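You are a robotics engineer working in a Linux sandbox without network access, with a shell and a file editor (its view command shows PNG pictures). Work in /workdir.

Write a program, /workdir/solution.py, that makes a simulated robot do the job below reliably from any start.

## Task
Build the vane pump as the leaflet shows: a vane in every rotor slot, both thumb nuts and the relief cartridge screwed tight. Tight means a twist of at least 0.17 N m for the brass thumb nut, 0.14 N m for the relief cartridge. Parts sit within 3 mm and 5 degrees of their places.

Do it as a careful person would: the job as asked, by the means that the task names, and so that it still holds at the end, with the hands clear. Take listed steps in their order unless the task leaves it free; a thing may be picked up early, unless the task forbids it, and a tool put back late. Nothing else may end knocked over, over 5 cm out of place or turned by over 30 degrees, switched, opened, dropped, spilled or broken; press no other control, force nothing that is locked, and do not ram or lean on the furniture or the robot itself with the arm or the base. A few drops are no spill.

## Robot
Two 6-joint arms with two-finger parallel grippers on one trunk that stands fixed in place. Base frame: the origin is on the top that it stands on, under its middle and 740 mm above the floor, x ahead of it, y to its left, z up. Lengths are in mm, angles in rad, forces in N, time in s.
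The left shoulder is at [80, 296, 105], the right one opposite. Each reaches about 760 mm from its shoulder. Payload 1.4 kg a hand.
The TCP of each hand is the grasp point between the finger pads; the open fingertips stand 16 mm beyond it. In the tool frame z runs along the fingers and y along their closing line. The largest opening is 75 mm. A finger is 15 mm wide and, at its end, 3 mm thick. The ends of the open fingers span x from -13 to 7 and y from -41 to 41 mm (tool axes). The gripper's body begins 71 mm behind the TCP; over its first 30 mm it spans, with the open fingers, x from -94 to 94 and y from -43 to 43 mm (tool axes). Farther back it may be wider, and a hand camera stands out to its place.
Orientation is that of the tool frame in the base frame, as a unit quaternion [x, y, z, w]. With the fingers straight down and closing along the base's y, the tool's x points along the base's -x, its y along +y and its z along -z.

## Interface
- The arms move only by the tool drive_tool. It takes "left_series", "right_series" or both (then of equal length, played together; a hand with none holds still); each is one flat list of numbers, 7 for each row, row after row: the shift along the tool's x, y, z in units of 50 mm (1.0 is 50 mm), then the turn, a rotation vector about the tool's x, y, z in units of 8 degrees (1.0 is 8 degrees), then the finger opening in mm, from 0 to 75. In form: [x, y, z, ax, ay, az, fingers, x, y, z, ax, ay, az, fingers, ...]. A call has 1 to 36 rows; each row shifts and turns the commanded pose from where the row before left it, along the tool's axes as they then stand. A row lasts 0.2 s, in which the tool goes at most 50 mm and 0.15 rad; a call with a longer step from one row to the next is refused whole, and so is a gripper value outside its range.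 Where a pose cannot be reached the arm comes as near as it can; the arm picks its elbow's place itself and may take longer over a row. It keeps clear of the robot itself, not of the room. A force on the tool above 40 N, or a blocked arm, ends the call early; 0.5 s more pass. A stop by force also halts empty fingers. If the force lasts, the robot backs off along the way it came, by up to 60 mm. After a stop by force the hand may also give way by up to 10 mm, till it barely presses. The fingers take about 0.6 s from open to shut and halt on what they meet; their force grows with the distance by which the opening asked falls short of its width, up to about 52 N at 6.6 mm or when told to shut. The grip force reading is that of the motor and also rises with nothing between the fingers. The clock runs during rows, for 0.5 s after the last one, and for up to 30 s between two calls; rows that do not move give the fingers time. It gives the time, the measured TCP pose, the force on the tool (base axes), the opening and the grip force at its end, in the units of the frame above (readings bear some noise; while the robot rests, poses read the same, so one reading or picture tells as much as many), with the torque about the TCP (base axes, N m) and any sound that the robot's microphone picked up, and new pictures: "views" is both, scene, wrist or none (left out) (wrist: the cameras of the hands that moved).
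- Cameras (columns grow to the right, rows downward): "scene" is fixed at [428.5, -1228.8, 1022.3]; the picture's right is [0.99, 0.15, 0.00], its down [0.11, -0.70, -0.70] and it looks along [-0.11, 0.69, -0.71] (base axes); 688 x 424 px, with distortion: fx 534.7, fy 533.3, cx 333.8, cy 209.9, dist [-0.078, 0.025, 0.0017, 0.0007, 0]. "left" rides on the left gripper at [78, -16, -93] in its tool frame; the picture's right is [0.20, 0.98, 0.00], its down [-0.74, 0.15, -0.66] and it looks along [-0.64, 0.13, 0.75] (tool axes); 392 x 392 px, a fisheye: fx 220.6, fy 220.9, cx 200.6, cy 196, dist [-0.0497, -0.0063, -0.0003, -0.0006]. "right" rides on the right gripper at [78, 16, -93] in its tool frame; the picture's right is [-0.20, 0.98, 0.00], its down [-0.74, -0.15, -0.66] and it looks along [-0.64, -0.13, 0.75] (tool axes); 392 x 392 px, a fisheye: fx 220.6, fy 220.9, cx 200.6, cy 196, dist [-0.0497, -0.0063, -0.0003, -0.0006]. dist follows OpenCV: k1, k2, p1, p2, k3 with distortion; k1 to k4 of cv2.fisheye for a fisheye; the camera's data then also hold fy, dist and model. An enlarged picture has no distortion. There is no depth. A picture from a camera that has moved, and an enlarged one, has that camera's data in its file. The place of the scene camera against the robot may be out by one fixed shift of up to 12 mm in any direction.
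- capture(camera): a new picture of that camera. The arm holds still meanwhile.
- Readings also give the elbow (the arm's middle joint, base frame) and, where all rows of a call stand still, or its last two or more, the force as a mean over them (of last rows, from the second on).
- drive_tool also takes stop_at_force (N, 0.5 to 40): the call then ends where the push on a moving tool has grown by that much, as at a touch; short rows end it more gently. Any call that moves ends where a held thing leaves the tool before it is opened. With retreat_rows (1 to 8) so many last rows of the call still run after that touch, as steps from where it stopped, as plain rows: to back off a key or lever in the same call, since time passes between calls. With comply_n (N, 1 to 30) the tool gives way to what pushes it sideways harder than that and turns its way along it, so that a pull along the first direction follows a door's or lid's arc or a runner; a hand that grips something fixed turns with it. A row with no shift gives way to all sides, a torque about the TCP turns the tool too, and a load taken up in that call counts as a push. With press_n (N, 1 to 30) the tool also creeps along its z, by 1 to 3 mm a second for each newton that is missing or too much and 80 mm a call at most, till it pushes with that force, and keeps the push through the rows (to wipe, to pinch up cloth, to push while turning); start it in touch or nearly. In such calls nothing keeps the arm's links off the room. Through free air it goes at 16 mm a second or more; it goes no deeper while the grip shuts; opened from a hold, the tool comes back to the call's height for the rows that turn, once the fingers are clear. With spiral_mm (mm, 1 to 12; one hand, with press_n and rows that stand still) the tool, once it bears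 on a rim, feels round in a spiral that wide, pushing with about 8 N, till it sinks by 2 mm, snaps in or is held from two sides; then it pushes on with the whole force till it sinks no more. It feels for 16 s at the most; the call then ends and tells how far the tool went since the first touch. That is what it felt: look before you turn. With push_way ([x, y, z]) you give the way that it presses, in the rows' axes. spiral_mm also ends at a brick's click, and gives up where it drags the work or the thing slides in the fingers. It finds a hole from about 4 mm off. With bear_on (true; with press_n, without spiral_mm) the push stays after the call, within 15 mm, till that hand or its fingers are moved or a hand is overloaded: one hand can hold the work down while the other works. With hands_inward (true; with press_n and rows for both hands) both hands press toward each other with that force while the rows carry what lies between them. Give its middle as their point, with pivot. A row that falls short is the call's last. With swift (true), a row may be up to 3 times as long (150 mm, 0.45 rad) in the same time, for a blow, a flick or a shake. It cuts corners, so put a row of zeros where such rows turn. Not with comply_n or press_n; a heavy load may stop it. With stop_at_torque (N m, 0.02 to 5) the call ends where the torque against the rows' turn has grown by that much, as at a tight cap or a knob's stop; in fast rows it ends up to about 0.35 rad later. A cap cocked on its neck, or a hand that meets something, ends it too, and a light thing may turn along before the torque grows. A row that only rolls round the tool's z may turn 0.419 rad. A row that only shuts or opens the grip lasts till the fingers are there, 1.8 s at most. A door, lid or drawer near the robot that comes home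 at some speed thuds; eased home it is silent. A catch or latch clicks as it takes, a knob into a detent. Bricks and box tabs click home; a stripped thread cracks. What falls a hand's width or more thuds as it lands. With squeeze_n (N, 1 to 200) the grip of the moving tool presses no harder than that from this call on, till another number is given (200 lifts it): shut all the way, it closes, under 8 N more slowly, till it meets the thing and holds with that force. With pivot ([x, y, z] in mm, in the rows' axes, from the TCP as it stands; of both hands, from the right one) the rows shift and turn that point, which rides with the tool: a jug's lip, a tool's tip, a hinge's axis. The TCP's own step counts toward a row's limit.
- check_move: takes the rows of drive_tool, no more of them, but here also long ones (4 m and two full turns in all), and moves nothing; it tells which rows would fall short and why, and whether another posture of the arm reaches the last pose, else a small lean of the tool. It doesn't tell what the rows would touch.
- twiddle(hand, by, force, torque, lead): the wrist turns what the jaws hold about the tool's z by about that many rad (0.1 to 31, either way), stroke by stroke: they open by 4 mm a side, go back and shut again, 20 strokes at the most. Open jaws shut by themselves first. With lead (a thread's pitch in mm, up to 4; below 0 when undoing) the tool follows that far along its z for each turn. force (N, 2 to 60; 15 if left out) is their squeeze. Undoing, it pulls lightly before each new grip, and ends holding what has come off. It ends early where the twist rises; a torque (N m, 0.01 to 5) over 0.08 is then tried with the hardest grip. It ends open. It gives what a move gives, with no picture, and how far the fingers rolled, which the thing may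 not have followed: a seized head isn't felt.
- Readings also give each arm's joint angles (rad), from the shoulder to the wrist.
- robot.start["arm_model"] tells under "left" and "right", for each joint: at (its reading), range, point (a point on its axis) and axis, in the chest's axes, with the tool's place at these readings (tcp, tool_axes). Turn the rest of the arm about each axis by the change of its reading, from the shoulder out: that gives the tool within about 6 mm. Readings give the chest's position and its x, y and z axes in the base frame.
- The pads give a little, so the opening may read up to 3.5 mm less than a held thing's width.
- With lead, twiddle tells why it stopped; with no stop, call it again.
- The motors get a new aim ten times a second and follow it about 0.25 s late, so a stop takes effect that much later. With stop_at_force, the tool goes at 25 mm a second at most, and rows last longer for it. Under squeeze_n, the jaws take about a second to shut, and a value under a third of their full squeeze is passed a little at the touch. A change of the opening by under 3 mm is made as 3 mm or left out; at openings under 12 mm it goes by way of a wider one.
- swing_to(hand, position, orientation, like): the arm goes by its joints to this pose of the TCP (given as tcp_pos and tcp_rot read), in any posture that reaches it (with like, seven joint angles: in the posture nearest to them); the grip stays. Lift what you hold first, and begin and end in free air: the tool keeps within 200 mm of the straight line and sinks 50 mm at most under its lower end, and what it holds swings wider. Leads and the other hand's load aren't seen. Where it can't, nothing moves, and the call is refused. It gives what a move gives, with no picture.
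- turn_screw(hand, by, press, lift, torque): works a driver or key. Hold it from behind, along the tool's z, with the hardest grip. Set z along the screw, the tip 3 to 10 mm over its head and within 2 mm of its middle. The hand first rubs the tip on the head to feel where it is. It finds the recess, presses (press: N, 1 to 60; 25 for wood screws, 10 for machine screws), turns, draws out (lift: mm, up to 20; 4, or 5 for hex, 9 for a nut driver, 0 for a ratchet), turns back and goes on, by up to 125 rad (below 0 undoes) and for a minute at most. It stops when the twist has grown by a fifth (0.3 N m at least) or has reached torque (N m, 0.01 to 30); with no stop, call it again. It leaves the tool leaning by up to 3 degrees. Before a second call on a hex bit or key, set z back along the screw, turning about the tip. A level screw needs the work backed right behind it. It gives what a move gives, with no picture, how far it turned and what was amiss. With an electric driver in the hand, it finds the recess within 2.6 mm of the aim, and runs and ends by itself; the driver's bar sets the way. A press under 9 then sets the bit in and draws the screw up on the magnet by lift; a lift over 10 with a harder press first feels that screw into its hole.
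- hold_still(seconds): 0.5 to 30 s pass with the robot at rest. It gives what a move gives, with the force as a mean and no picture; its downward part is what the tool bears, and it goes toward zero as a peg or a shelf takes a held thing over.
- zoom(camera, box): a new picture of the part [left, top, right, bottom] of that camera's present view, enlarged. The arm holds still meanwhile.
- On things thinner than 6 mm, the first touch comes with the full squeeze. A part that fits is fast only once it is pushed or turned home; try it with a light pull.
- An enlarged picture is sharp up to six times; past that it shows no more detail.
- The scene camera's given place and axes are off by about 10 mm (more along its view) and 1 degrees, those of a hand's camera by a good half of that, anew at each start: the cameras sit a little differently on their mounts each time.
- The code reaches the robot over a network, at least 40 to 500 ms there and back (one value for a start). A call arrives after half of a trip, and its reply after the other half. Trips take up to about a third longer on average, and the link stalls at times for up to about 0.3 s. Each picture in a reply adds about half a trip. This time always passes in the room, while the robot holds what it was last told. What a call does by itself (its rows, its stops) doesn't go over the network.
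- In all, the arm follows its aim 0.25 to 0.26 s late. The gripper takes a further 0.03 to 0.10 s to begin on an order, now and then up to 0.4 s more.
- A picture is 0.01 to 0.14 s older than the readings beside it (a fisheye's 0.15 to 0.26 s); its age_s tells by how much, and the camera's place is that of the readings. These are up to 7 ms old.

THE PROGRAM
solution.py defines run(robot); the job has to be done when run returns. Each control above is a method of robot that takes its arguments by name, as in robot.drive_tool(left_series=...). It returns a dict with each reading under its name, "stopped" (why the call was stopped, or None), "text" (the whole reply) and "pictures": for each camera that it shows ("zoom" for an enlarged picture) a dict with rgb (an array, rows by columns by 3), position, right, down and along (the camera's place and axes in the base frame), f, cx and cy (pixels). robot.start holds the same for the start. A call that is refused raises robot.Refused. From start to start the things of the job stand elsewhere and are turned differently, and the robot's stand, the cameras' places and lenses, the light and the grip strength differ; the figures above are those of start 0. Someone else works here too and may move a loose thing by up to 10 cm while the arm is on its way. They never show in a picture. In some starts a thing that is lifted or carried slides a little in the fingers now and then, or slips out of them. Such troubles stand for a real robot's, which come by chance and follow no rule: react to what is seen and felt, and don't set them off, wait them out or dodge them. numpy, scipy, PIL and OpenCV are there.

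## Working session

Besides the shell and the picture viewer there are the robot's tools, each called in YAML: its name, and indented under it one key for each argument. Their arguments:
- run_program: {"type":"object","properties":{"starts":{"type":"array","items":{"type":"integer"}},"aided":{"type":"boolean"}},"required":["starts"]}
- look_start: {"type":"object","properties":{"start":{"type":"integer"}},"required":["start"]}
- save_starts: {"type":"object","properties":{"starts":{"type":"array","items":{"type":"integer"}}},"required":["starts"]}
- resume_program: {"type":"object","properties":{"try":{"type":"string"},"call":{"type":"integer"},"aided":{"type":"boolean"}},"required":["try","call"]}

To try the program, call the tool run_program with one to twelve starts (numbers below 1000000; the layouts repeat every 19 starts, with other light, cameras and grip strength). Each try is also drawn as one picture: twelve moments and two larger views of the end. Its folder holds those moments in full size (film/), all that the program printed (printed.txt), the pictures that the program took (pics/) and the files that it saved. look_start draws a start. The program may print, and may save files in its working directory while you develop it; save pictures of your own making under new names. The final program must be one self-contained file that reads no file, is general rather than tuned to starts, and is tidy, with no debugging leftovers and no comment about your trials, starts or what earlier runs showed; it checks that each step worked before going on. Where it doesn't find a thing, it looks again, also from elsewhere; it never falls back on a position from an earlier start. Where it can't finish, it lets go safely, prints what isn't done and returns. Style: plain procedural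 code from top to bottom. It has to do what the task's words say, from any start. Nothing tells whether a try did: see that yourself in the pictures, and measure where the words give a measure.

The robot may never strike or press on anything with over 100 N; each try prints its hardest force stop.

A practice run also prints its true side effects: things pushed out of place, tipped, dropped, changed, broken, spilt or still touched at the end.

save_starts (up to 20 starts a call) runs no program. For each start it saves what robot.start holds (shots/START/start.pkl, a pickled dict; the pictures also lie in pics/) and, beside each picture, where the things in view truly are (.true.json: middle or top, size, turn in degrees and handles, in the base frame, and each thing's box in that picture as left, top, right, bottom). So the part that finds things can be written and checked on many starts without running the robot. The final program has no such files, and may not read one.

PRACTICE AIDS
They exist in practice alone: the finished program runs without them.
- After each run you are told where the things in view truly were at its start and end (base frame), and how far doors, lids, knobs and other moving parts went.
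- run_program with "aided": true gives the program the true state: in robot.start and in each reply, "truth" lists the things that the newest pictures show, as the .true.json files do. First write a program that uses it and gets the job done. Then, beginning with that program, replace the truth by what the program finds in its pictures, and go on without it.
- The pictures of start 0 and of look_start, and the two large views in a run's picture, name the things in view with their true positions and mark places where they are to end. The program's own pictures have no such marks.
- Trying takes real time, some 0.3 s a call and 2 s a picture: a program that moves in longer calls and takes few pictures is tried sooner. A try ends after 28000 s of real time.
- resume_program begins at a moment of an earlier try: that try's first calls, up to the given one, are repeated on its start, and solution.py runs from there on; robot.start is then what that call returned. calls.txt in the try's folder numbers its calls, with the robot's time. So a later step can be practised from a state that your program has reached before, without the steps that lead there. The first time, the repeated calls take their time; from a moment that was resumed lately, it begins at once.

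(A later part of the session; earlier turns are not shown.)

```bash
cd /workdir; cat src/e_plan.py src/f_look.py
```

```text
# ---------------------------------------------------------------- keeping clear of things
# An arm is taken as a set of balls (x, y, z, radius), and all else as convex solids whose faces
# look along BEARINGS.

BEARINGS = np.vstack([np.c_[circle(cos(a), n), np.full(n, sin(a))]
                      for a, n in ((0, 16), (29.2 * DEG, 8), (60 * DEG, 4), (PI / 2, 1))])
LEVERS = np.array([450, 450, 350, 260, 200, 110])  # how far a rad of each joint moves the hand
MARGIN = 14.
CLUTTER = 30.  # loose things stay below this height


def bounds(points, yaw=0., grow=0.):
    normals = BEARINGS @ rot_z(yaw)[:3, :3].T
    return np.c_[normals, -(points @ normals.T).max(0) - grow]


def level_bounds(z):
    return np.tile([0, 0, 1, -z], (len(BEARINGS), 1))


def balls_between(a, b, radius, n):
    return np.c_[np.linspace(a, b, n), np.full(n, radius)]


def moved_balls(T, balls):
    return np.c_[moved(T, balls[:, :3]), balls[:, 3]]


def ball_gap(a, b):
    return (norm(a[:, None, :3] - b[:, :3], axis=2) - a[:, 3:] - b[:, 3]).min()


def link_balls(frames):
    """Balls for the base and upper arm (the first seven), the forearm and the wrist."""
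    base, shoulder, elbow, pitch, yaw = (F[:3, 3] for F in frames[:5])
    return np.vstack([[*base[:2], 85, 50], balls_between(shoulder, elbow, 46, 6), balls_between(elbow, pitch, 52, 6),
                      balls_between(pitch, yaw, 45, 2)])


def hand_balls(arm, opening, load=None):
    """Balls for the hand at this opening and for the points of its load, in the tool frame."""
    rows = [[x, y, -83, 24] for x in (-76, -54, -32, -10) for y in (-30, 0, 30)]
    rows += [[-44, 0, -122, 38], [-44, 0, -152, 38], [20, 0, -112, 20], [50, 0, -108, 22], [*arm.mount[:3, 3], 26]]
    for z in (14.8, 11, 6, 0, -7, -14, -22, -32, -44, -57):
        front, pad, outer, back = (np.interp(-z, -FINGER[:, 0], column) for column in FINGER.T[1:])
        for s in np.linspace(0, 1, int((front - back) / (4.5 + (16 - z) / 8)) + 2):
            r = max(1.2, (outer - pad) / 2 * (1 - 0.7 * s))
            x = front - r / 2 + s * (back - front + r)
            rows += [[x, side * (opening / 2 + pad + r), z, r] for side in (-1, 1)]
    return np.vstack([rows] + ([] if load is None else [np.c_[load, np.zeros(len(load))]]))


def box_grid(shape):
    """Points that fill the box round a shape."""
    corners = corners_of(shape)
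    ticks = [np.linspace(a, b, int((b - a) / 13) + 2) for a, b in zip(corners.min(0), corners.max(0))]
    return np.array(list(product(*ticks)))


def room_for(arm, opening=None, but=(), floor=CLUTTER):
    """What the arm has to keep clear of, apart from the things in but."""
    mast = np.vstack([np.c_[circle(r, x=x), np.full(24, z)] for x, z, r in ((0, 70, 48), (-60, 700, 30), (-300, 700, 30))])
    solids = [level_bounds(floor), bounds(mast)]
    solids += [bounds(np.c_[rectangle(100, 220, *a.base[:2]), np.full(4, 26)]) for a in world.arms]
    for thing in world.things:
        if thing.T is not None and not any(thing is other for other in [*but] + [a.held for a in world.arms]):
            solids += [bounds(moved(thing.T, corners), yaw_of(thing.T), thing.doubt) for corners in thing.kind.blocks]
    other = world.arms[arm is world.arms[0]]
    frames = link_poses(other, true_joints(other))
    load = None if arm.held is None else moved(arm.held.in_hand, box_grid(arm.held.kind.shape))
    return Record(planes=np.vstack(solids).astype(np.float32).T,
                  hand=hand_balls(arm, arm.width if opening is None else opening, load),
                  other=np.r_[link_balls(frames), moved_balls(frames[6], hand_balls(other, other.width)[:17]),
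                              [[*moved(frames[6], (-15, y, -20)), 42] for y in (-30, 30)]])


def gaps(arm, q, room):
    """How far the arm at q is from each solid of the room, from the other arm and from itself."""
    frames = link_poses(arm, q)
    links, hand = link_balls(frames), moved_balls(frames[6], room.hand)
    balls = np.r_[links[2:], hand].astype(np.float32)
    depth = (balls[:, :3] @ room.planes[:3] + room.planes[3]).reshape(len(balls), -1, len(BEARINGS)).max(2)
    return np.r_[(depth - balls[:, 3:]).min(0), ball_gap(balls, room.other) - 40, ball_gap(hand, links[:6]) - 5]


def distance(a, b):
    return norm((a - b) * LEVERS)


def way_is_free(arm, a, b, room, ends):
    """Whether the straight way between joint angles keeps the margin, or gains it near the ends."""
    n = int(distance(a, b) / 14) + 2
    for k in sorted(range(n), key=lambda k: -(k & -k)):
        q = a + (b - a) * k / (n - 1)
        need = np.min([gap - 1.5 + 0.15 * distance(q, end) for end, gap in ends], axis=0).clip(None, MARGIN)
        if (gaps(arm, q, room) < need).any():
            return False
    return True


def raised(arm, q, height):
    """The joint angles that lift the tool so much higher, leaning it outward where they must."""
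    T = shift(0, 0, height) @ tool_pose(arm, q)
    outward = rot_z(q[0])
    for lean in np.arange(0, 0.9, 0.05):
        U = shift(*T[:3, 3]) @ outward @ rot_y(-lean) @ outward.T @ shift(*-T[:3, 3]) @ T
        up = joints_for(arm, U)
        if slack(arm, up) > 0:
            return up
    return q


def tucked(swing, roll=0.):
    return np.array([swing, -0.42, 1.82, 1.42, 0, roll])


def route(arm, goal, start=None):
    """Joint angles by way of which the arm gets to the goal, or None."""
    start = true_joints(arm) if start is None else start
    room = room_for(arm)
    ends = [(q, gaps(arm, q, room)) for q in (start, goal)]
    stops = [[q, *(raised(arm, q, h) for h in (25, 55, 100)), tucked(q[0], q[5]), tucked(q[0])] for q in (start, goal)]
    lift = max(tool_pose(arm, q)[2, 3] for q in (start, goal))
    for q, own in zip((start, goal), stops):
        own += [raised(arm, q, lift + h - tool_pose(arm, q)[2, 3]) for h in (0, 25)]
    chance = np.random.default_rng(0)
    known = {}

    def free(a, b):
        key = a.tobytes() + b.tobytes()
        if key not in known:
            known[key] = way_is_free(arm, a, b, room, ends)
        return known[key]

    for _ in range(4):
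        ways = [[start, a, b, goal] for a, b in product(*stops)]
        for way in sorted(ways, key=lambda way: sum(map(distance, way, way[1:]))):
            if free(*way[:2]) and free(*way[2:]) and free(*way[1:3]):
                return [b for a, b in zip(way, way[1:]) if distance(a, b) > 0.5]
        for own in stops:
            guesses = [own[chance.integers(len(own))] + chance.normal(0, [0.3, 0.3, 0.3, 0.3, 0.15, 0.6]) for _ in range(10)]
            own += [q for q in guesses if slack(arm, q) > 0]
    return None


# ---------------------------------------------------------------- moving
# The joints trail their command by their friction, so the command is put ahead by that much.

def load_droop(arm, q):
    """How far the weight of the held thing pulls the joints from their command."""
    if arm.held is None:
        return 0
    frames = link_poses(arm, q)
    return joint_torques(frames, frames[6][:3, 3], -arm.held.kind.weight * UP, 5) / STIFFNESS


def follow(arm, path, grip=None, **options):
    """Moves through a list of true joint angles, a row for each."""
    aims, last = [], true_joints(arm)
    for q in path:
        arm.heading = np.where(abs(q - last) > 3e-4, np.sign(q - last), arm.heading)
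        lead = arm.bias + arm.heading * (arm.friction + BACKLASH)
        aims.append(q - joint_errors(arm, q) - load_droop(arm, q) + lead)
        last = q
    return send(arm, aims, grip, **options)


def travel(arm, goal, grip=None):
    """Moves through free air to the true joint angles goal, and learns how the joints trail."""
    way = route(arm, goal)
    if way is None:
        raise Trouble('the %s arm finds no free way' % arm.name)
    path, last_leg = [true_joints(arm)], np.zeros(6)
    for q in way:
        last_leg = q - path[-1]
        n = int(max(distance(path[-1], q) / 42, abs(last_leg).max() / 0.12)) + 2
        path += [path[-1] + last_leg * sin(PI / 2 * (k + 1) / (n + 1)) ** 2 / sin(PI / 2 * n / (n + 1)) ** 2
                 for k in range(n)]
    follow(arm, path[1:] + [goal], grip)
    if abs(arm.read - arm.aim - load_droop(arm, goal)).max() > 0.06:
        anchor(arm)
        raise Trouble('the %s arm fell short' % arm.name)
    short = (goal - true_joints(arm)).clip(-0.012, 0.012) * (abs(last_leg) > 0.04)
    arm.bias = arm.bias + 0.12 * short
    arm.friction = (arm.friction + 0.06 * short * arm.heading).clip(0.6 * FRICTION, 1.5 * FRICTION)


def line(arm, T, step=10., grip=None, start=None, **options):
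    """Moves the tool straight to T, by so many mm a row."""
    start = hand_pose(arm) if start is None else start
    d = twist(inv(start) @ T)
    n = int(max(norm(d[:3]), 80 * norm(d[3:])) / step) + 1
    path = [joints_for(arm, blend(start, T, k / n)) for k in range(1, n + 1)]
    if np.isnan(path).any():
        raise Trouble('a place is beyond the reach of the %s arm' % arm.name)
    return follow(arm, path + path[-1:], grip, **options)


def nudge(arm, step, boost=0., rows=2):
    """Moves some joints by small true angles and leaves the others slack."""
    heading = np.sign(step)
    arm.heading = np.where(heading, heading, arm.heading)
    lead = heading * (arm.friction * (1 + boost) + BACKLASH) - arm.play * abs(heading)
    rest = arm.read + arm.bias - load_droop(arm, arm.read)
    return send(arm, [rest + lead + step * min(k + 1, rows - 1) / (rows - 1) for k in range(rows)])


JOINT_SETS = [np.flatnonzero(used) for used in product((0, 1), repeat=6) if 0 < sum(used) < 6]


def settle(arm, goal, point, tolerance, tries=8):
    """Nudges the joints till a point of the tool is where it would be at the true angles goal.

    tolerance is how far it may be off sideways and in height (mm), in tilt and in turn (rad).
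    Returns the miss that is left, in tolerances.
    """
    frames = link_poses(arm, goal)
    axes = np.array([F[:3, k] for F, k in zip(frames, AXES)])
    levers = moved(frames[6], point) - [F[:3, 3] for F in frames[:6]]
    J = np.r_[np.cross(axes, levers).T, axes.T] / np.repeat(tolerance, (2, 1, 2, 1))[:, None]
    boost = np.zeros(6)
    for _ in range(tries):
        before = true_joints(arm)
        miss = J @ (goal - before)
        if norm(miss) < 1:
            break
        if norm(miss) > 25:
            raise Trouble('the %s hand is far from where it was sent' % arm.name)
        plans = [(joints, np.linalg.lstsq(J[:, joints], miss, rcond=None)[0]) for joints in JOINT_SETS]
        joints, angles = min(plans, key=lambda p: norm(J[:, p[0]] @ p[1] - miss) ** 2 + norm(J[:, p[0]] * 0.0012) ** 2
                             + (p[1] @ p[1]) * 300)
        step = np.zeros(6)
        step[joints] = angles
        nudge(arm, step, boost * (np.sign(step) == arm.heading))
        boost = np.where((true_joints(arm) - before) * step < 0.3 * step ** 2, boost + 0.2, 0)
    return norm(J @ (goal - true_joints(arm)))


def set_grip(arm, opening):
    return send(arm, [arm.aim], opening)


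# ---------------------------------------------------------------- taking pictures

def lens_pixels(lens, rays):
    """Where rays (x / z, y / z) fall in a camera's own, distorted picture."""
    K = np.array([[lens['f'], 0, lens['cx']], [0, lens['fy'], lens['cy']], [0, 0, 1]])
    rays = np.array(rays, float).reshape(1, -1, 2)
    if lens['model'] == 'fisheye':
        return cv2.fisheye.distortPoints(rays, K, np.array(lens['dist'], float))[0]
    points = np.c_[rays[0], np.ones(rays.shape[1])]
    return cv2.projectPoints(points, np.zeros(3), np.zeros(3), K, np.array(lens['dist'], float))[0][:, 0]


def lens_rays(lens, pixels):
    K = np.array([[lens['f'], 0, lens['cx']], [0, lens['fy'], lens['cy']], [0, 0, 1]])
    undistort = cv2.fisheye.undistortPoints if lens['model'] == 'fisheye' else cv2.undistortPoints
    return undistort(np.array(pixels, float).reshape(1, -1, 2), K, np.array(lens['dist'], float)).reshape(-1, 2)


def enlarge(name, lens, camera, points):
    """An enlarged picture of just that part of a camera's view in which the points lie."""
    d = moved(inv(camera), points)
    rays = (d[:, :2] / np.maximum(d[:, 2:], 1)).clip(-1.9, 1.9)
    middle, half = (rays.min(0) + rays.max(0)) / 2, np.maximum(np.ptp(rays, axis=0) / 2, 0.05)
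    if lens['model'] == 'fisheye':
        half = half.max()
    wanted = np.r_[middle - half, middle + half]
    last = np.array(lens['rgb'].shape[1::-1]) - 1.
    box = lens_pixels(lens, wanted).ravel()
    for _ in range(40):
        box = np.r_[box[:2].clip(0, last - 20), box[2:].clip(20, last)]
        got = lens_rays(lens, box[[[0, 1], [2, 1], [2, 3], [0, 3]]])
        box = box + 0.6 * lens['f'] * (np.arctan(wanted) - np.arctan(np.r_[got.min(0), got.max(0)]))
    low = box[:2].clip(0, last - 20)
    box = np.r_[low, box[2:].clip(low + 20, last)]
    reply = world.robot.zoom(camera=name, box=[float(x) for x in box])
    return make_view(reply['pictures']['zoom'], camera)


def look(arm, points, hand=None):
    """A picture of the points by the hand's camera; hand is the tool's pose in the points' frame."""
    return enlarge(arm.name, arm.lens, (hand_pose(arm) if hand is None else hand) @ arm.mount, points)


def box_points(T, size):
    return moved(T, np.array(list(product((-0.5, 0.5), repeat=3))) * size)


def calibrate_mount(arm):
    """Finds where the hand's camera truly sits from the outlines of the fingers at two openings."""
    sights = []
    for opening in (25, 75):
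        send(arm, [arm.aim] * 3, grip=opening)
        fingers = fingers_shape(arm.width)
        for y in (0,) if opening < 50 else (-42, 42):
            view = look(arm, box_points(shift(0, y, -5), (10, 55, 60)), np.eye(4))
            sights.append((view, fingers, ()))
    spread = (8, 5, 8, 0.006, 0.006, 0.006)
    along = arm.mount[:3, 2]
    fits = [fit(sights, shift(*(depth * along)), spread, (30, 20, 14, 10, 7, 5, 3, 2, 1.3, 0.9), np.eye(4))
            for depth in (0, 10, -10)]
    best = max(fits, key=lambda f: f.score)
    if best.score > 0.4:
        arm.mount = inv(best.T) @ arm.mount


# ---------------------------------------------------------------- learning the arms' errors
# world.belief holds the pump's x, y and yaw, then nine errors for each arm. Each sight of the pump,
# or of a thing that stands level on the table, corrects it.

ERROR_SPREAD = [0.025] * 6 + [0.0015, 0.003, 0.005]
MODEL_NOISE = np.diag([0.5, 0.5, 0.5, 0.003, 0.003, 0.003]) ** 2


def pump_pose(belief=None):
    x, y, yaw = (world.belief if belief is None else belief)[:3]
    return shift(x, y) @ rot_z(yaw)


def levelled(T, z=0.):
    return shift(*T[:2, 3], z) @ rot_z(yaw_of(T))


def learn(arm, found, expected, rows=range(6)):
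    """Corrects the belief by a fit made from the arm's present pose; expected(belief, T) is where the thing is."""
    in_hand, rows = inv(hand_pose(arm)) @ found.T, list(rows)
    if any(n >= len(rows) and distance(q, arm.read) < 60 for n, q in arm.lessons):
        return True

    def miss(belief):
        T = hand_pose(arm, belief) @ in_hand
        return twist(inv(expected(belief, T)) @ T)[rows]

    belief, P = world.belief, world.belief_cov
    noise = (4 * found.cov + MODEL_NOISE)[np.ix_(rows, rows)]
    for _ in range(3):
        now = miss(belief)
        H = np.array([(miss(belief + 1e-5 * e) - now) / 1e-5 for e in np.eye(len(belief))]).T
        surprise = now + H @ (world.belief - belief)
        weight = inv(H @ P @ H.T + noise)
        belief = world.belief - P @ H.T @ weight @ surprise
    if surprise @ weight @ surprise > 12 * len(rows):
        return False
    world.belief, world.belief_cov = belief, P - P @ H.T @ weight @ H @ P
    found.T = hand_pose(arm) @ in_hand
    arm.lessons.append((len(rows), arm.read))
    return True


# ---------------------------------------------------------------- looking at things

def new_thing(kind, T, doubt):
    """doubt is how far (mm) the thing may be from T."""
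    thing = Record(kind=kind, T=T, doubt=doubt, rest=T[2, 3], in_hand=None, seat=None, holder=None, seen_by=None)
    world.things.append(thing)
    return thing


def screens_for(arm, thing=None):
    """The shapes that may hide the thing from the hand's camera."""
    hand = hand_pose(arm)
    if arm.held is not None:
        arm.held.T = hand @ arm.held.in_hand
    others = [other for other in world.things if other is not thing and other.T is not None and other.kind is not COVER
              and other.doubt < 12]
    return [placed(hand, fingers_shape(arm.width))] + [
        placed(t.T if t.seat is None else shift(0, 0, -2.5) @ t.T, unmarked(t.kind.shape)) for t in others]


def points_of(thing, grow=0.):
    corners = corners_of(thing.kind.shape)
    return moved(thing.T, np.vstack([corners + grow * way for way in np.r_[np.eye(3), -np.eye(3)]]))


def view_joints(arm, point, away, lean=0., side=0., roll=0.):
    """The joint angles from which the camera sees the point from so far away, if they are free."""
    bearing = np.arctan2(*(point - arm.base)[1::-1])
    in_tool = arm.mount[:3, 3] + away * unit(np.array([-0.5, 0.1 * arm.side, 0.86]))
    T = shift(*point) @ rot_z(bearing) @ rot_y(-lean) @ rot_x(side) @ rot_z(roll) @ DOWN @ shift(*-in_tool)
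    q = joints_for(arm, T)
    if slack(arm, q) < 0.01 + arm.doubt / 300 or gaps(arm, q, room_for(arm)).min() < MARGIN:
        return None
    tall = [placed(t.T, unmarked(t.kind.shape)) for t in world.things
            if t.kind is LEAFLET or t.kind is PUMP and norm(point[:2] - t.T[:2, 3]) > 60]
    return None if hidden((T @ arm.mount)[:3, 3], np.array([point]), joined(*tall).solids)[0] else q


def go_to_view(arm, point, away, side=0., rolls=(0, 0.8, -0.8, 1.6, -1.6)):
    """Brings the camera to about so far from the point, as upright as it can. Tells whether it could."""
    for farther, lean, roll in product((1, 1.2, 1.5, 1.9, 2.4), (0, 0.15, 0.3, 0.5, 0.7), rolls):
        q = view_joints(arm, point, away * farther, lean, side, roll)
        if q is not None and route(arm, q) is not None:
            travel(arm, q)
            return True
    return False


def best_fit(sights, starts, spread, widths=(5, 3, 2, 1.3, 0.9, 0.7)):
    return max((fit(sights, T, spread, widths) for T in starts), key=lambda found: found.score)


def sight_pump(arm, view=None):
    """Measures where the pump is against the hand, and learns from it."""
    pump = world.pump
    view = view or look(arm, points_of(pump, 3 + min(pump.doubt + arm.doubt, 25)))
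    screens = screens_for(arm, pump)
    sights, T = [(view, PUMP.shape, screens)], pump_pose()
    found = fit(sights, T, (4, 4, 4, 0.03, 0.03, 0.03), (8, 5, 3, 2, 1.3, 0.9, 0.7))
    if found.score < 0.33 or arm.doubt > 3:
        starts = [U for z in (0, -arm.doubt / 3, arm.doubt / 3)
                  for _, U in search(view, PUMP.shape, shift(0, 0, z) @ T, 15 + pump.doubt + arm.doubt,
                                     np.arange(-3, 4) * 2.5 * DEG, 1.5, screens, 1)]
        found = best_fit(sights, starts + [found.T], (10, 10, 15, 0.06, 0.06, 0.06), (14, 10, 7, 5, 3, 2, 1.3, 0.9, 0.7))
    note('pump', arm, view, found, T)
    if found.score < 0.25 or not learn(arm, found, lambda belief, T: pump_pose(belief)):
        return None
    pump.T, pump.doubt, arm.doubt = pump_pose(), 0., arm.doubt / 3
    for thing in world.things:
        if thing.seat is not None:
            thing.T = found.T @ thing.seat
    return found.T


def sight_thing(arm, thing, radius=10., turn=0.1):
    """Measures a thing that stands level on the table or in its holder. Tells whether it is there."""
    kind, T = thing.kind, levelled(thing.T, thing.T[2, 3] if thing.seen_by is arm else thing.rest)
    view = look(arm, points_of(thing, radius))
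    screens = screens_for(arm, thing)
    grain = max(0.3, 1.5 * norm(view.T[:3, 3] - T[:3, 3]) / view.f)
    steps = int(min(turn, kind.period / 2) * kind.radius / (2 * grain))
    turns = np.arange(-steps, steps + 1) * 2 * grain / kind.radius
    starts = [U @ spin for _, U in search(view, kind.shape, T, radius, turns, grain, screens, 2) for spin in kind.spins]
    spread = (3, 3, 2.5, 0.1 if kind is LYING_CARTRIDGE else 0.012, 0.012, 0.1)
    found = best_fit([(view, kind.shape, screens)], starts, spread, (7, 5, 3, 2, 1.3, 0.9, 0.7))
    note(kind.name, arm, view, found, thing.T)
    if found.score < 0.22:
        return False
    if kind is LYING_CARTRIDGE:
        found.T = found.T @ rot_x(-np.arctan2(found.T[2, 1], found.T[2, 2]))
    if thing.rest is not None:
        learn(arm, found, lambda belief, T: levelled(T, thing.rest), (2, 4) if kind.upright else (2, 3, 4))
    thing.T, thing.doubt, thing.seen_by = found.T, 0., arm
    return True


def lose(thing):
    """Forgets where a loose thing is. With one vane in the holder, the holder and the others go too."""
    holder = thing if thing.kind is HOLDER else thing.holder
    world.things = [t for t in world.things if t is not thing and not (holder and (t is holder or t.holder is holder))]
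    world.last_seen = thing.T[:3, 3] * [1, 1, 0]


def sight_or_lose(arm, thing, radius, turn=0.1):
    if not sight_thing(arm, thing, radius, turn):
        if thing.seat is None:
            lose(thing)
        raise Trouble('the %s is not where it was' % thing.kind.name)


def sight_held(arm):
    """Measures how the held thing sits in the fingers."""
    thing, pads = arm.held, hand_pose(arm) @ shift(0, 0, 12)
    thing.T = hand_pose(arm) @ thing.in_hand
    view = look(arm, points_of(thing, 5))
    fingers = [placed(hand_pose(arm), fingers_shape(arm.width))]
    near = [pads @ shift(x, 0, x) for x in (0, 1.5, -1.5)]
    far = [pads @ shift(x, 0, z) @ rot_y(a) for x, z, a in product((-4, 0, 4), (0, 4, 8), (-0.2, 0, 0.2))]
    far += [pads @ pose(turn=pads[2, :3] * a) for a in (-0.36, -0.18, 0.18, 0.36)]
    sights = [[(view, placed(inv(pads) @ thing.T @ spin, thing.kind.shape), fingers)] for spin in thing.kind.spins]
    widths = (10, 7, 5, 3, 2, 1.3, 0.9, 0.7)
    fits = [best_fit(sight, near, (1.5, 0.5, 1.5, 0.015, 0.06, 0.03), widths) for sight in sights]
    if max(found.score for found in fits) < 0.3:
        rough = best_fit(sights[0], far, (3, 0.5, 3, 0.06, 0.15, 0.1), (20, 14) + widths)
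        fits += [fit(sight, rough.T, (1.5, 0.5, 1.5, 0.015, 0.06, 0.03), widths) for sight in sights]
    found = max(fits, key=lambda found: found.score)
    T = found.T @ inv(pads) @ thing.T
    note('held ' + thing.kind.name, arm, view, Record(T=T, score=found.score, length=found.length), thing.T)
    if found.score < 0.2 or not holds(arm):
        raise Trouble('the %s does not sit in the fingers as it should' % thing.kind.name)
    thing.T, thing.in_hand = T, inv(hand_pose(arm)) @ T


def calibrate_arm(arm):
    """Looks at the pump from several sides."""
    middle = moved(world.pump.T, (20, 0, 40))
    for away, side, roll in ((300, 0, 0), (260, 0, 1.1), (250, 0.2, -1.1), (240, -0.2, 0.3), (235, 0, 1.9), (235, 0, -1.9)):
        q = next((q for lean in (0, 0.15, 0.3, 0.5, 0.7) for far in (1, 1.3)
                  if (q := view_joints(arm, middle, away * far, lean, side, roll)) is not None), None)
        if q is not None and route(arm, q) is not None:
            travel(arm, q)
            sight_pump(arm)
    if arm.doubt > 10:
        raise Trouble('the %s camera does not see the pump' % arm.name)


def note(*_):
    pass
```

```bash
cd /workdir; cat src/g_find.py src/h_hand.py
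```

```text
# ---------------------------------------------------------------- finding things

def blobs(mask, least):
    """The area and middle of each patch of the mask, largest first."""
    _, _, stats, middles = cv2.connectedComponentsWithStats(mask.astype(np.uint8))
    return [(stats[k, 4], middles[k]) for k in np.argsort(-stats[:, 4]) if k and stats[k, 4] > least]


def pumps_in(view, screens):
    """Fits the pump to each blue patch that lies before the robot."""
    centre, grain = np.array([350., 0.]), 4.
    rgb, real = top_view(view, centre, 400, 30, grain)
    r, g, b = np.moveaxis(rgb.astype(float), 2, 0)
    blue = cv2.morphologyEx((real & (b > 1.6 * r + 6) & (b > g)).astype(np.uint8), cv2.MORPH_CLOSE, np.ones((3, 3)))
    places = [centre + middle * grain - 400 for area, middle in blobs(blue, 60) if area < 2500]
    return [best_fit([(view, PUMP.shape, screens)],
                     [T for _, T in search(view, PUMP.shape, shift(*p), 60, np.arange(48) * 7.5 * DEG, 2.5, screens)],
                     (20, 20, 15, 0.04, 0.04, 0.1), (5, 3, 2, 1.3, 0.9)) for p in places[:4]]


def leaflet_in(view, screens, T, radius):
    starts = [U for x in (-radius, radius) for _, U in
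              search(view, LEAFLET.shape, T @ shift(x / 2), radius, np.arange(-7, 8) * 3 * DEG, 4., screens)]
    return best_fit([(view, LEAFLET.shape, screens)], starts, (20, 20, 10, 0.02, 0.02, 0.1), (6, 4, 3, 2, 1.5))


def wide_view(arm):
    camera = hand_pose(arm) @ arm.mount
    return look(arm, moved(camera, np.c_[rectangle(190, 190), np.full(4, 100)]))


def scene_view(points):
    return enlarge('scene', world.scene, camera_pose(world.scene), points)


def find_pump_and_leaflet():
    """Looks over the bench with all three cameras, with the arms drawn in."""
    for ahead in (0, 250, -250):
        sights = []
        for arm in world.arms:
            travel(arm, tucked(np.arctan2(ahead - arm.base[1], 320)))
        for arm in world.arms:
            sights.append((wide_view(arm), screens_for(arm)))
        sights.append((scene_view(box_points(shift(450, ahead, 130), (500, 700, 260))), []))
        pumps = [found for view, screens in sights for found in pumps_in(view, screens) if found.length > 250]
        pump = max(pumps, key=lambda found: found.score, default=None)
        if pump is None or pump.score < 0.26:
            continue
        leaflets = [leaflet_in(view, screens, levelled(pump.T) @ shift(0, 210), 80) for view, screens in sights]
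        note('first', sights, pumps, leaflets)
        leaflet = max(leaflets, key=lambda found: found.score * min(found.length / 800, 1))
        if leaflet.score > 0.2:
            world.belief[:3] = *pump.T[:2, 3], yaw_of(pump.T)
            world.pump = new_thing(PUMP, pump_pose(), 30.)
            world.leaflet = new_thing(LEAFLET, levelled(leaflet.T), 40.)
            return
    raise Trouble('the pump and its leaflet were not found')


def sight_leaflet(arm):
    leaflet = world.leaflet
    travel(arm, survey_joints(np.arctan2(*(leaflet.T[:3, 3] - arm.base)[1::-1]), True))
    view = wide_view(arm)
    found = leaflet_in(view, screens_for(arm, leaflet), leaflet.T, 40)
    note('leaflet', arm, view, found, leaflet.T)
    if found.score > 0.2:
        leaflet.T, leaflet.doubt = levelled(found.T), 10.


# What is looked for on the bench: the kind, how many there are, the least score of its fit, the area
# (mm²) of its patch, and by how much that is redder, bluer and brighter than the bench (as logarithms).
SOUGHT = [(PLATE, 1, 0.3, (1200, 7000), lambda red, blue, light: (red > 0.12) & (blue < -0.12)),
          (NUT, 2, 0.23, (130, 1400), lambda red, blue, light: (red > 0.1) & (blue < -0.17)),
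          (LYING_CARTRIDGE, 1, 0.28, (130, 2200), lambda red, blue, light: (red > 0.55) & (blue > -0.2)),
          (HOLDER, 1, 0.39, (5000, 17000), lambda red, blue, light: (red > 0.07) & (blue > -0.2)),
          (BLOCK, 1, 0.52, (1200, 5000), lambda red, blue, light: (red > 0.07) & (blue > 0.02) & (light > 0.05)),
          (RING, 1, 0.38, (1800, 11000), lambda red, blue, light: (red < 0.3) & (light < -0.5)),
          (ROTOR, 1, 0.36, (600, 4500), lambda red, blue, light: (red > 0.04) & (red < 0.35) & (blue > 0.02) | (light < -0.45)),
          (COVER, 1, 0.37, (1200, 7500), lambda red, blue, light: (blue - red > 0.1) & (light > -0.6))]
BENCH, CELL = 700, 3.5  # the half width of the bench as it is mapped round an arm, and the map's grain


def survey_joints(swing, far):
    return np.array([swing, -0.4, 1.4, 1.42, 0, 0]) if far else tucked(swing)


def missing(kind):
    number = next(number for sought, number, *_ in SOUGHT if sought.name == kind.name)
    return number - sum(thing.kind.name == kind.name for thing in world.things)


def bench_map(arm, view):
    """The places of the bench as this view shows them from above, their tints, and which of them show."""
    centre = view.T[:2, 3] + 300 * unit(view.T[:2, 2])
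    rgb, real = top_view(view, centre, BENCH, 10, CELL)
    ticks = (np.arange(len(real)) - len(real) // 2) * CELL
    places = np.dstack([*np.meshgrid(centre[0] + ticks, centre[1] + ticks), np.full(real.shape, 10.)])
    real &= (project(view, places)[..., 1] < 0.7 * len(view.rgb)) & (norm(places - view.T[:3, 3], axis=2) < 950)
    real &= np.min([norm(places - a.base, axis=2) for a in world.arms], axis=0) < 850
    tall = [placed(t.T, unmarked(t.kind.shape)) for t in (world.pump, world.leaflet)]
    behind = np.zeros_like(real)
    behind[real] = hidden(view.T[:3, 3], places[real] - 6 * UP, joined(screens_for(arm)[0], *tall).solids)
    real &= cv2.dilate(behind.astype(np.uint8), np.ones((5, 5))) == 0
    filled = np.where(real[..., None], rgb, np.median(rgb[real], axis=0) if real.any() else 0).astype(np.uint8)
    bench = cv2.medianBlur(filled, 61) + 6.
    red, green, blue = np.moveaxis(np.log((filled + 6.) / bench), 2, 0)
    return places, (red - green, blue - green, green), real & (bench[..., 1] > 1.02 * bench[..., ::2].max(2))


def identify(arm, kind, place):
    """Fits a thing of this kind, turned any way, to an enlarged picture of the place."""
    T, radius = shift(*place[:2], kind.rest), 12 + kind.radius / 3
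    view = look(arm, box_points(shift(*place), (2 * kind.radius + radius, 2 * kind.radius + radius, 30)))
    screens = screens_for(arm)
    grain = max(kind.radius / 50, 1.5 * norm(view.T[:3, 3] - place) / view.f)
    turns = np.arange(0, kind.period, 2 * grain / kind.radius)
    starts = [U @ spin for _, U in search(view, kind.shape, T, radius, turns, grain, screens) for spin in kind.spins]
    spread = (5, 5, 3 + arm.doubt / 3, 0.1 if kind.upright else 0.02, 0.02, 0.1)
    found = best_fit([(view, kind.shape, screens)], starts, spread, (7, 5, 3, 2, 1.3, 0.9, 0.7))
    note('? ' + kind.name, arm, view, found, T)
    return view, found


def add_vanes(holder, view):
    """Notes a vane in each pocket of the holder over which the picture is dark red."""
    for S in IN_POCKET:
        uv = project(view, box_points(holder.T @ S @ shift(0, 0, 18), (4, 1, 5)))
        r, g, _ = np.median(sample(view.rgb, uv), axis=0)
        if r > 1.15 * g:
            new_thing(VANE, levelled(holder.T @ S, 4), holder.doubt).holder = holder


def spot_things(arm):
    """Looks for the missing things from where the arm is."""
    wide = wide_view(arm)
    note('wide', arm, wide, Record(T=np.eye(4), score=0, length=0), np.eye(4))
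    places, tints, real = bench_map(arm, wide)
    for kind, _, score, (least, most), has_tint in SOUGHT:
        mask = cv2.morphologyEx((has_tint(*tints) & real).astype(np.uint8), cv2.MORPH_CLOSE, np.ones((3, 3)))
        mask = cv2.morphologyEx(mask, cv2.MORPH_OPEN, np.ones((2, 2)))
        for area, middle in blobs(mask, least / CELL ** 2):
            place = places[round(middle[1]), round(middle[0])]
            taken = any(norm(t.T[:2, 3] - place[:2]) < 0.5 * t.kind.radius + 12 for t in world.things[2:])
            if area * CELL ** 2 > most or taken or not missing(kind):
                continue
            view, found = identify(arm, kind, place)
            if found.score > score and found.length > 150:
                doubt = 2 + arm.doubt + norm(view.T[:3, 3] - place) / 50
                thing = new_thing(kind, levelled(found.T, kind.rest), doubt)
                if kind is HOLDER:
                    thing.T = found.T
                    add_vanes(thing, view)


def survey(arm):
    """Looks all round till nothing is missing."""
    for far, swing in product((False, True), (0.3, -0.5, -1.3, -2., 1.1)):
        if not any(missing(kind) for kind, *_ in SOUGHT):
            return
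        q = survey_joints(arm.side * swing, far)
        if gaps(arm, q, room_for(arm)).min() > MARGIN and route(arm, q) is not None:
            travel(arm, q)
            spot_things(arm)


def prepare(robot):
    world.robot, world.things, world.scene = robot, [], robot.start['pictures']['scene']
    world.belief = np.r_[np.zeros(3), np.tile(np.r_[np.zeros(8), 0.01], 2)]
    world.belief_cov = np.diag(np.r_[40, 40, 0.1, ERROR_SPREAD, ERROR_SPREAD] ** 2)
    world.arms = [new_arm('left', 1, robot.start), new_arm('right', -1, robot.start)]
    take_reading(robot.start)
    for arm in world.arms:
        travel(arm, raised(arm, true_joints(arm), 25))
        travel(arm, tucked(arm.read[0]))
        calibrate_mount(arm)


# ---------------------------------------------------------------- taking hold and letting go
# A grasp is the tool's pose in the frame of the thing.

HOVER = 45.
TILTS = np.array([0, 10, -10, 20, -20, 28, -28, 35, -35, 40, -40, 44, -44]) * DEG


def opening_for(kind, spare):
    return min(75., max(13., kind.width + 2 * spare))


def grasps_of(kind, tilts=TILTS):
    """Grasps, each with a price for being tilted or off the thing's middle line."""
    return [Record(G=shift(0, 0, kind.tip + 5.7 * abs(sin(tilt))) @ rot_z(turn) @ DOWN @ rot_y(tilt) @ shift(0, 0, -16),
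                   price=0.3 * (tilt != 0) + (abs(wrap(turn, PI)) if kind.turns is FLANKS else 0), seat=None)
            for turn, tilt in product(kind.turns, tilts)]


def strain(arm, poses):
    """A price for the postures that these tool poses call for; None if one is out of reach."""
    price = 0
    for T in poses:
        q = joints_for(arm, T) if T[2, 2] < -0.5 else [np.nan]
        spare = slack(arm, q)
        if spare < 0.012:
            return None
        price = max(price, 0.1 * abs(q[5]) + 6 * max(0, 0.06 - spare) + max(0, 0.7 - q[2]) + 2 * (PI - tilt_of(T)))
    return price


def cheapest(arm, options, room, least):
    """Yields those options in which the arm clears the table, and all else by least, the cheapest first."""
    priced = [(strain(arm, option.poses), option) for option in options]
    for price, option in sorted(((p + option.price, option) for p, option in priced if p is not None), key=lambda o: o[0]):
        spare = np.min([gaps(arm, joints_for(arm, T), room) for T in option.poses], axis=0)
        if spare[0] > 0.3 and spare[1:].min() > least:
            yield Record(price=price, G=option.G, seat=option.seat)


def takes(arm, thing, T, grasps):
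    """Yields the grasps by which the arm can take the thing when it is at T."""
    room = room_for(arm, opening_for(thing.kind, 7), [thing, thing.holder], 0)
    return cheapest(arm, [Record(**vars(g), poses=[T @ g.G, T @ g.G @ shift(0, 0, -15), T @ g.G @ shift(0, 0, -HOVER),
                                                    shift(0, 0, 14) @ T @ g.G]) for g in grasps], room, 3)


def puts(arm, thing, seats, rise, grasps, least=0.5):
    """Yields the grasps and seats for which the arm can lower the thing from rise onto the seat."""
    room = room_for(arm, opening_for(thing.kind, 4), [thing], 0)
    heights = [shift(0, 0, h) for h in np.linspace(thing.kind.drop, rise, 3)]
    return cheapest(arm, [Record(G=g.G, price=g.price, seat=seat, poses=[H @ seat @ g.G for H in heights])
                          for g, seat in product(grasps, seats)], room, least)


def park(arm):
    """Draws the arm in and turns it away from the other."""
    for swing in (0.5, 0.9, 0.1, 1.3):
        q = tucked(arm.side * swing)
        if distance(q, true_joints(arm)) < 25:
            return
        if gaps(arm, q, room_for(arm)).min() > MARGIN and route(arm, q) is not None:
            return travel(arm, q)


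def holds(arm):
    return abs(arm.width - arm.held.kind.width + 1) < min(3., 0.6 * arm.held.kind.width)


def pick(arm, thing, G):
    """Takes the thing by the grasp G and lifts it."""
    kind = thing.kind
    travel(arm, joints_for(arm, thing.T @ G @ shift(0, 0, -HOVER)), opening_for(kind, 7))
    sight_or_lose(arm, thing, 8 + thing.doubt)
    T = thing.T @ G
    line(arm, T @ shift(0, 0, -22), 12)
    line(arm, shift(0, 0, 2) @ T, 7, start=T @ shift(0, 0, -22))
    sight_or_lose(arm, thing, 4, 0.04)
    T = thing.T @ G
    miss = settle(arm, joints_for(arm, T), (0, 0, 14), (1.3, 0.9, 0.025, 0.025))
    if miss > 3:
        raise Trouble('the fingers did not get round the ' + kind.name)
    set_grip(arm, 0)
    in_hand = inv(hand_pose(arm)) @ thing.T
    note('picked', kind.name, 'miss %.1f' % miss, twist(in_hand @ G), 'width', arm.width, world.reply[arm.name + '_gripper_force'])
    thing.in_hand, thing.holder, arm.held = shift(0, -in_hand[1, 3]) @ in_hand, None, thing
    if not holds(arm):
        raise Trouble('the fingers did not close on the ' + kind.name)
    line(arm, shift(0, 0, 14) @ T, 5)
    line(arm, shift(0, 0, 8) @ T @ shift(0, 0, -HOVER), 15)
    sight_held(arm)


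def let_go(arm, rise):
    """Opens the fingers a little and draws them up and away."""
    thing = arm.held
    thing.T, arm.held = hand_pose(arm) @ thing.in_hand, None
    send(arm, [arm.read + arm.bias])
    set_grip(arm, opening_for(thing.kind, 4))
    line(arm, tool_pose(arm, raised(arm, true_joints(arm), rise)), 8)


def height_over(arm, seat):
    return (hand_pose(arm) @ arm.held.in_hand)[2, 3] - seat[2, 3]


def dip(arm, depth):
    """Lowers the tool by the shoulder alone, which leaves it in line."""
    reach = norm((hand_pose(arm) - shift(*arm.base))[:2, 3]) - 20
    return nudge(arm, np.array([0, depth / reach, 0, 0, 0, 0]), rows=4)


def line_up(arm, seat, height, gap, tolerance):
    """Brings the held thing to where a dip by gap leaves it so high over its seat."""
    T = shift(0, 0, height) @ seat @ inv(arm.held.in_hand)
    q = joints_for(arm, T)
    if slack(arm, q) < -0.01:
        raise Trouble('the seat of the %s is out of reach' % arm.held.kind.name)
    q[1] -= gap / (norm(T[:2, 3] - arm.base[:2]) - 20)
    if distance(q, true_joints(arm)) > 9:
        line(arm, tool_pose(arm, q), 5)
    return settle(arm, q, (arm.held.in_hand @ arm.held.kind.turned)[:3, 3], tolerance)


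def lower_to(arm, seat, height, step=5.):
    """Moves the held thing straight up or down to that height over its seat."""
    tool = seat @ inv(arm.held.in_hand)
    line(arm, shift(0, 0, height) @ tool, step, start=shift(0, 0, height_over(arm, seat)) @ tool)


def offer(arm, place, entry, tolerance):
    """Lines the held thing up over the seat that place() measures and dips it past the height entry."""
    seat = place()
    for _ in range(2):
        miss = line_up(arm, seat, entry, 3.5, tolerance)
        before, seat = seat, place()
        note('lined', 'miss %.1f' % miss, twist(inv(seat) @ hand_pose(arm) @ arm.held.in_hand), 'moved', twist(inv(before) @ seat))
        if norm((seat - before)[:2, 3]) < tolerance[0]:
            break
    dip(arm, height_over(arm, seat) - entry + 6)
    note('dipped', twist(inv(seat) @ hand_pose(arm) @ arm.held.in_hand), 'entry', entry, world.reply[arm.name + '_contact_force'])
    return seat


def set_down(arm, seat):
    """Puts the held thing on the table."""
    thing = arm.held
    travel(arm, joints_for(arm, shift(0, 0, 30) @ seat @ inv(thing.in_hand)))
    sight_held(arm)
    lower_to(arm, seat, 8, 8)
    for _ in range(5):
        before = height_over(arm, seat)
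        dip(arm, 6)
        if before - height_over(arm, seat) < 2.5:
            break
    note('set down', twist(inv(seat) @ hand_pose(arm) @ thing.in_hand))
    let_go(arm, 30)
    thing.rest, thing.doubt, thing.seen_by = thing.kind.rest, 3., arm


def free_spots(arm, thing):
    """Places on the table, well within this arm's reach, with room for the thing and the fingers."""
    room = room_for(arm, but=[thing])
    spots = [np.r_[arm.base[:2] + r * np.array([cos(a), -arm.side * sin(a)]), thing.kind.rest]
             for r in (300, 260, 340, 220, 380, 420) for a in np.arange(80, -50, -10) * DEG]
    depth = (np.array(spots) @ room.planes[:3] + room.planes[3]).reshape(len(spots), -1, len(BEARINGS)).max(2)
    return [spot for spot, gap in zip(spots, depth[:, 1:].min(1)) if gap > thing.kind.radius + 22]


def plan_relay(arm, thing, onward):
    """Which arm is to set the thing down where, so that this arm can take it by one of the grasps onward."""
    yaws = np.arange(0, 2 * PI, PI / 4 if thing.kind.period < PI else PI / 8)
    plans = []
    for mover in world.arms:
        grasps, found = list(islice(takes(mover, thing, thing.T, grasps_of(thing.kind)), 8)), len(plans)
        for spot in free_spots(arm, thing) if grasps else ():
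            for put in islice(puts(mover, thing, [shift(*spot) @ rot_z(yaw) for yaw in yaws], 30, grasps, 8), 24):
                take = next(takes(arm, thing, put.seat, onward), None)
                if take:
                    plans.append((put.price + take.price + 0.6 * (mover is not arm), mover, put))
            if len(plans) > found + 20:
                break
    return min(plans, key=lambda plan: plan[0], default=None)


def onward_grasps(arm, thing, seats, rise, tilts):
    """The grasps by which the arm can bring the thing onto one of seats, each with its best seat."""
    best = [next(puts(arm, thing, seats, rise, [grasp]), None) for grasp in grasps_of(thing.kind, tilts)]
    return [put for put in best if put]
```

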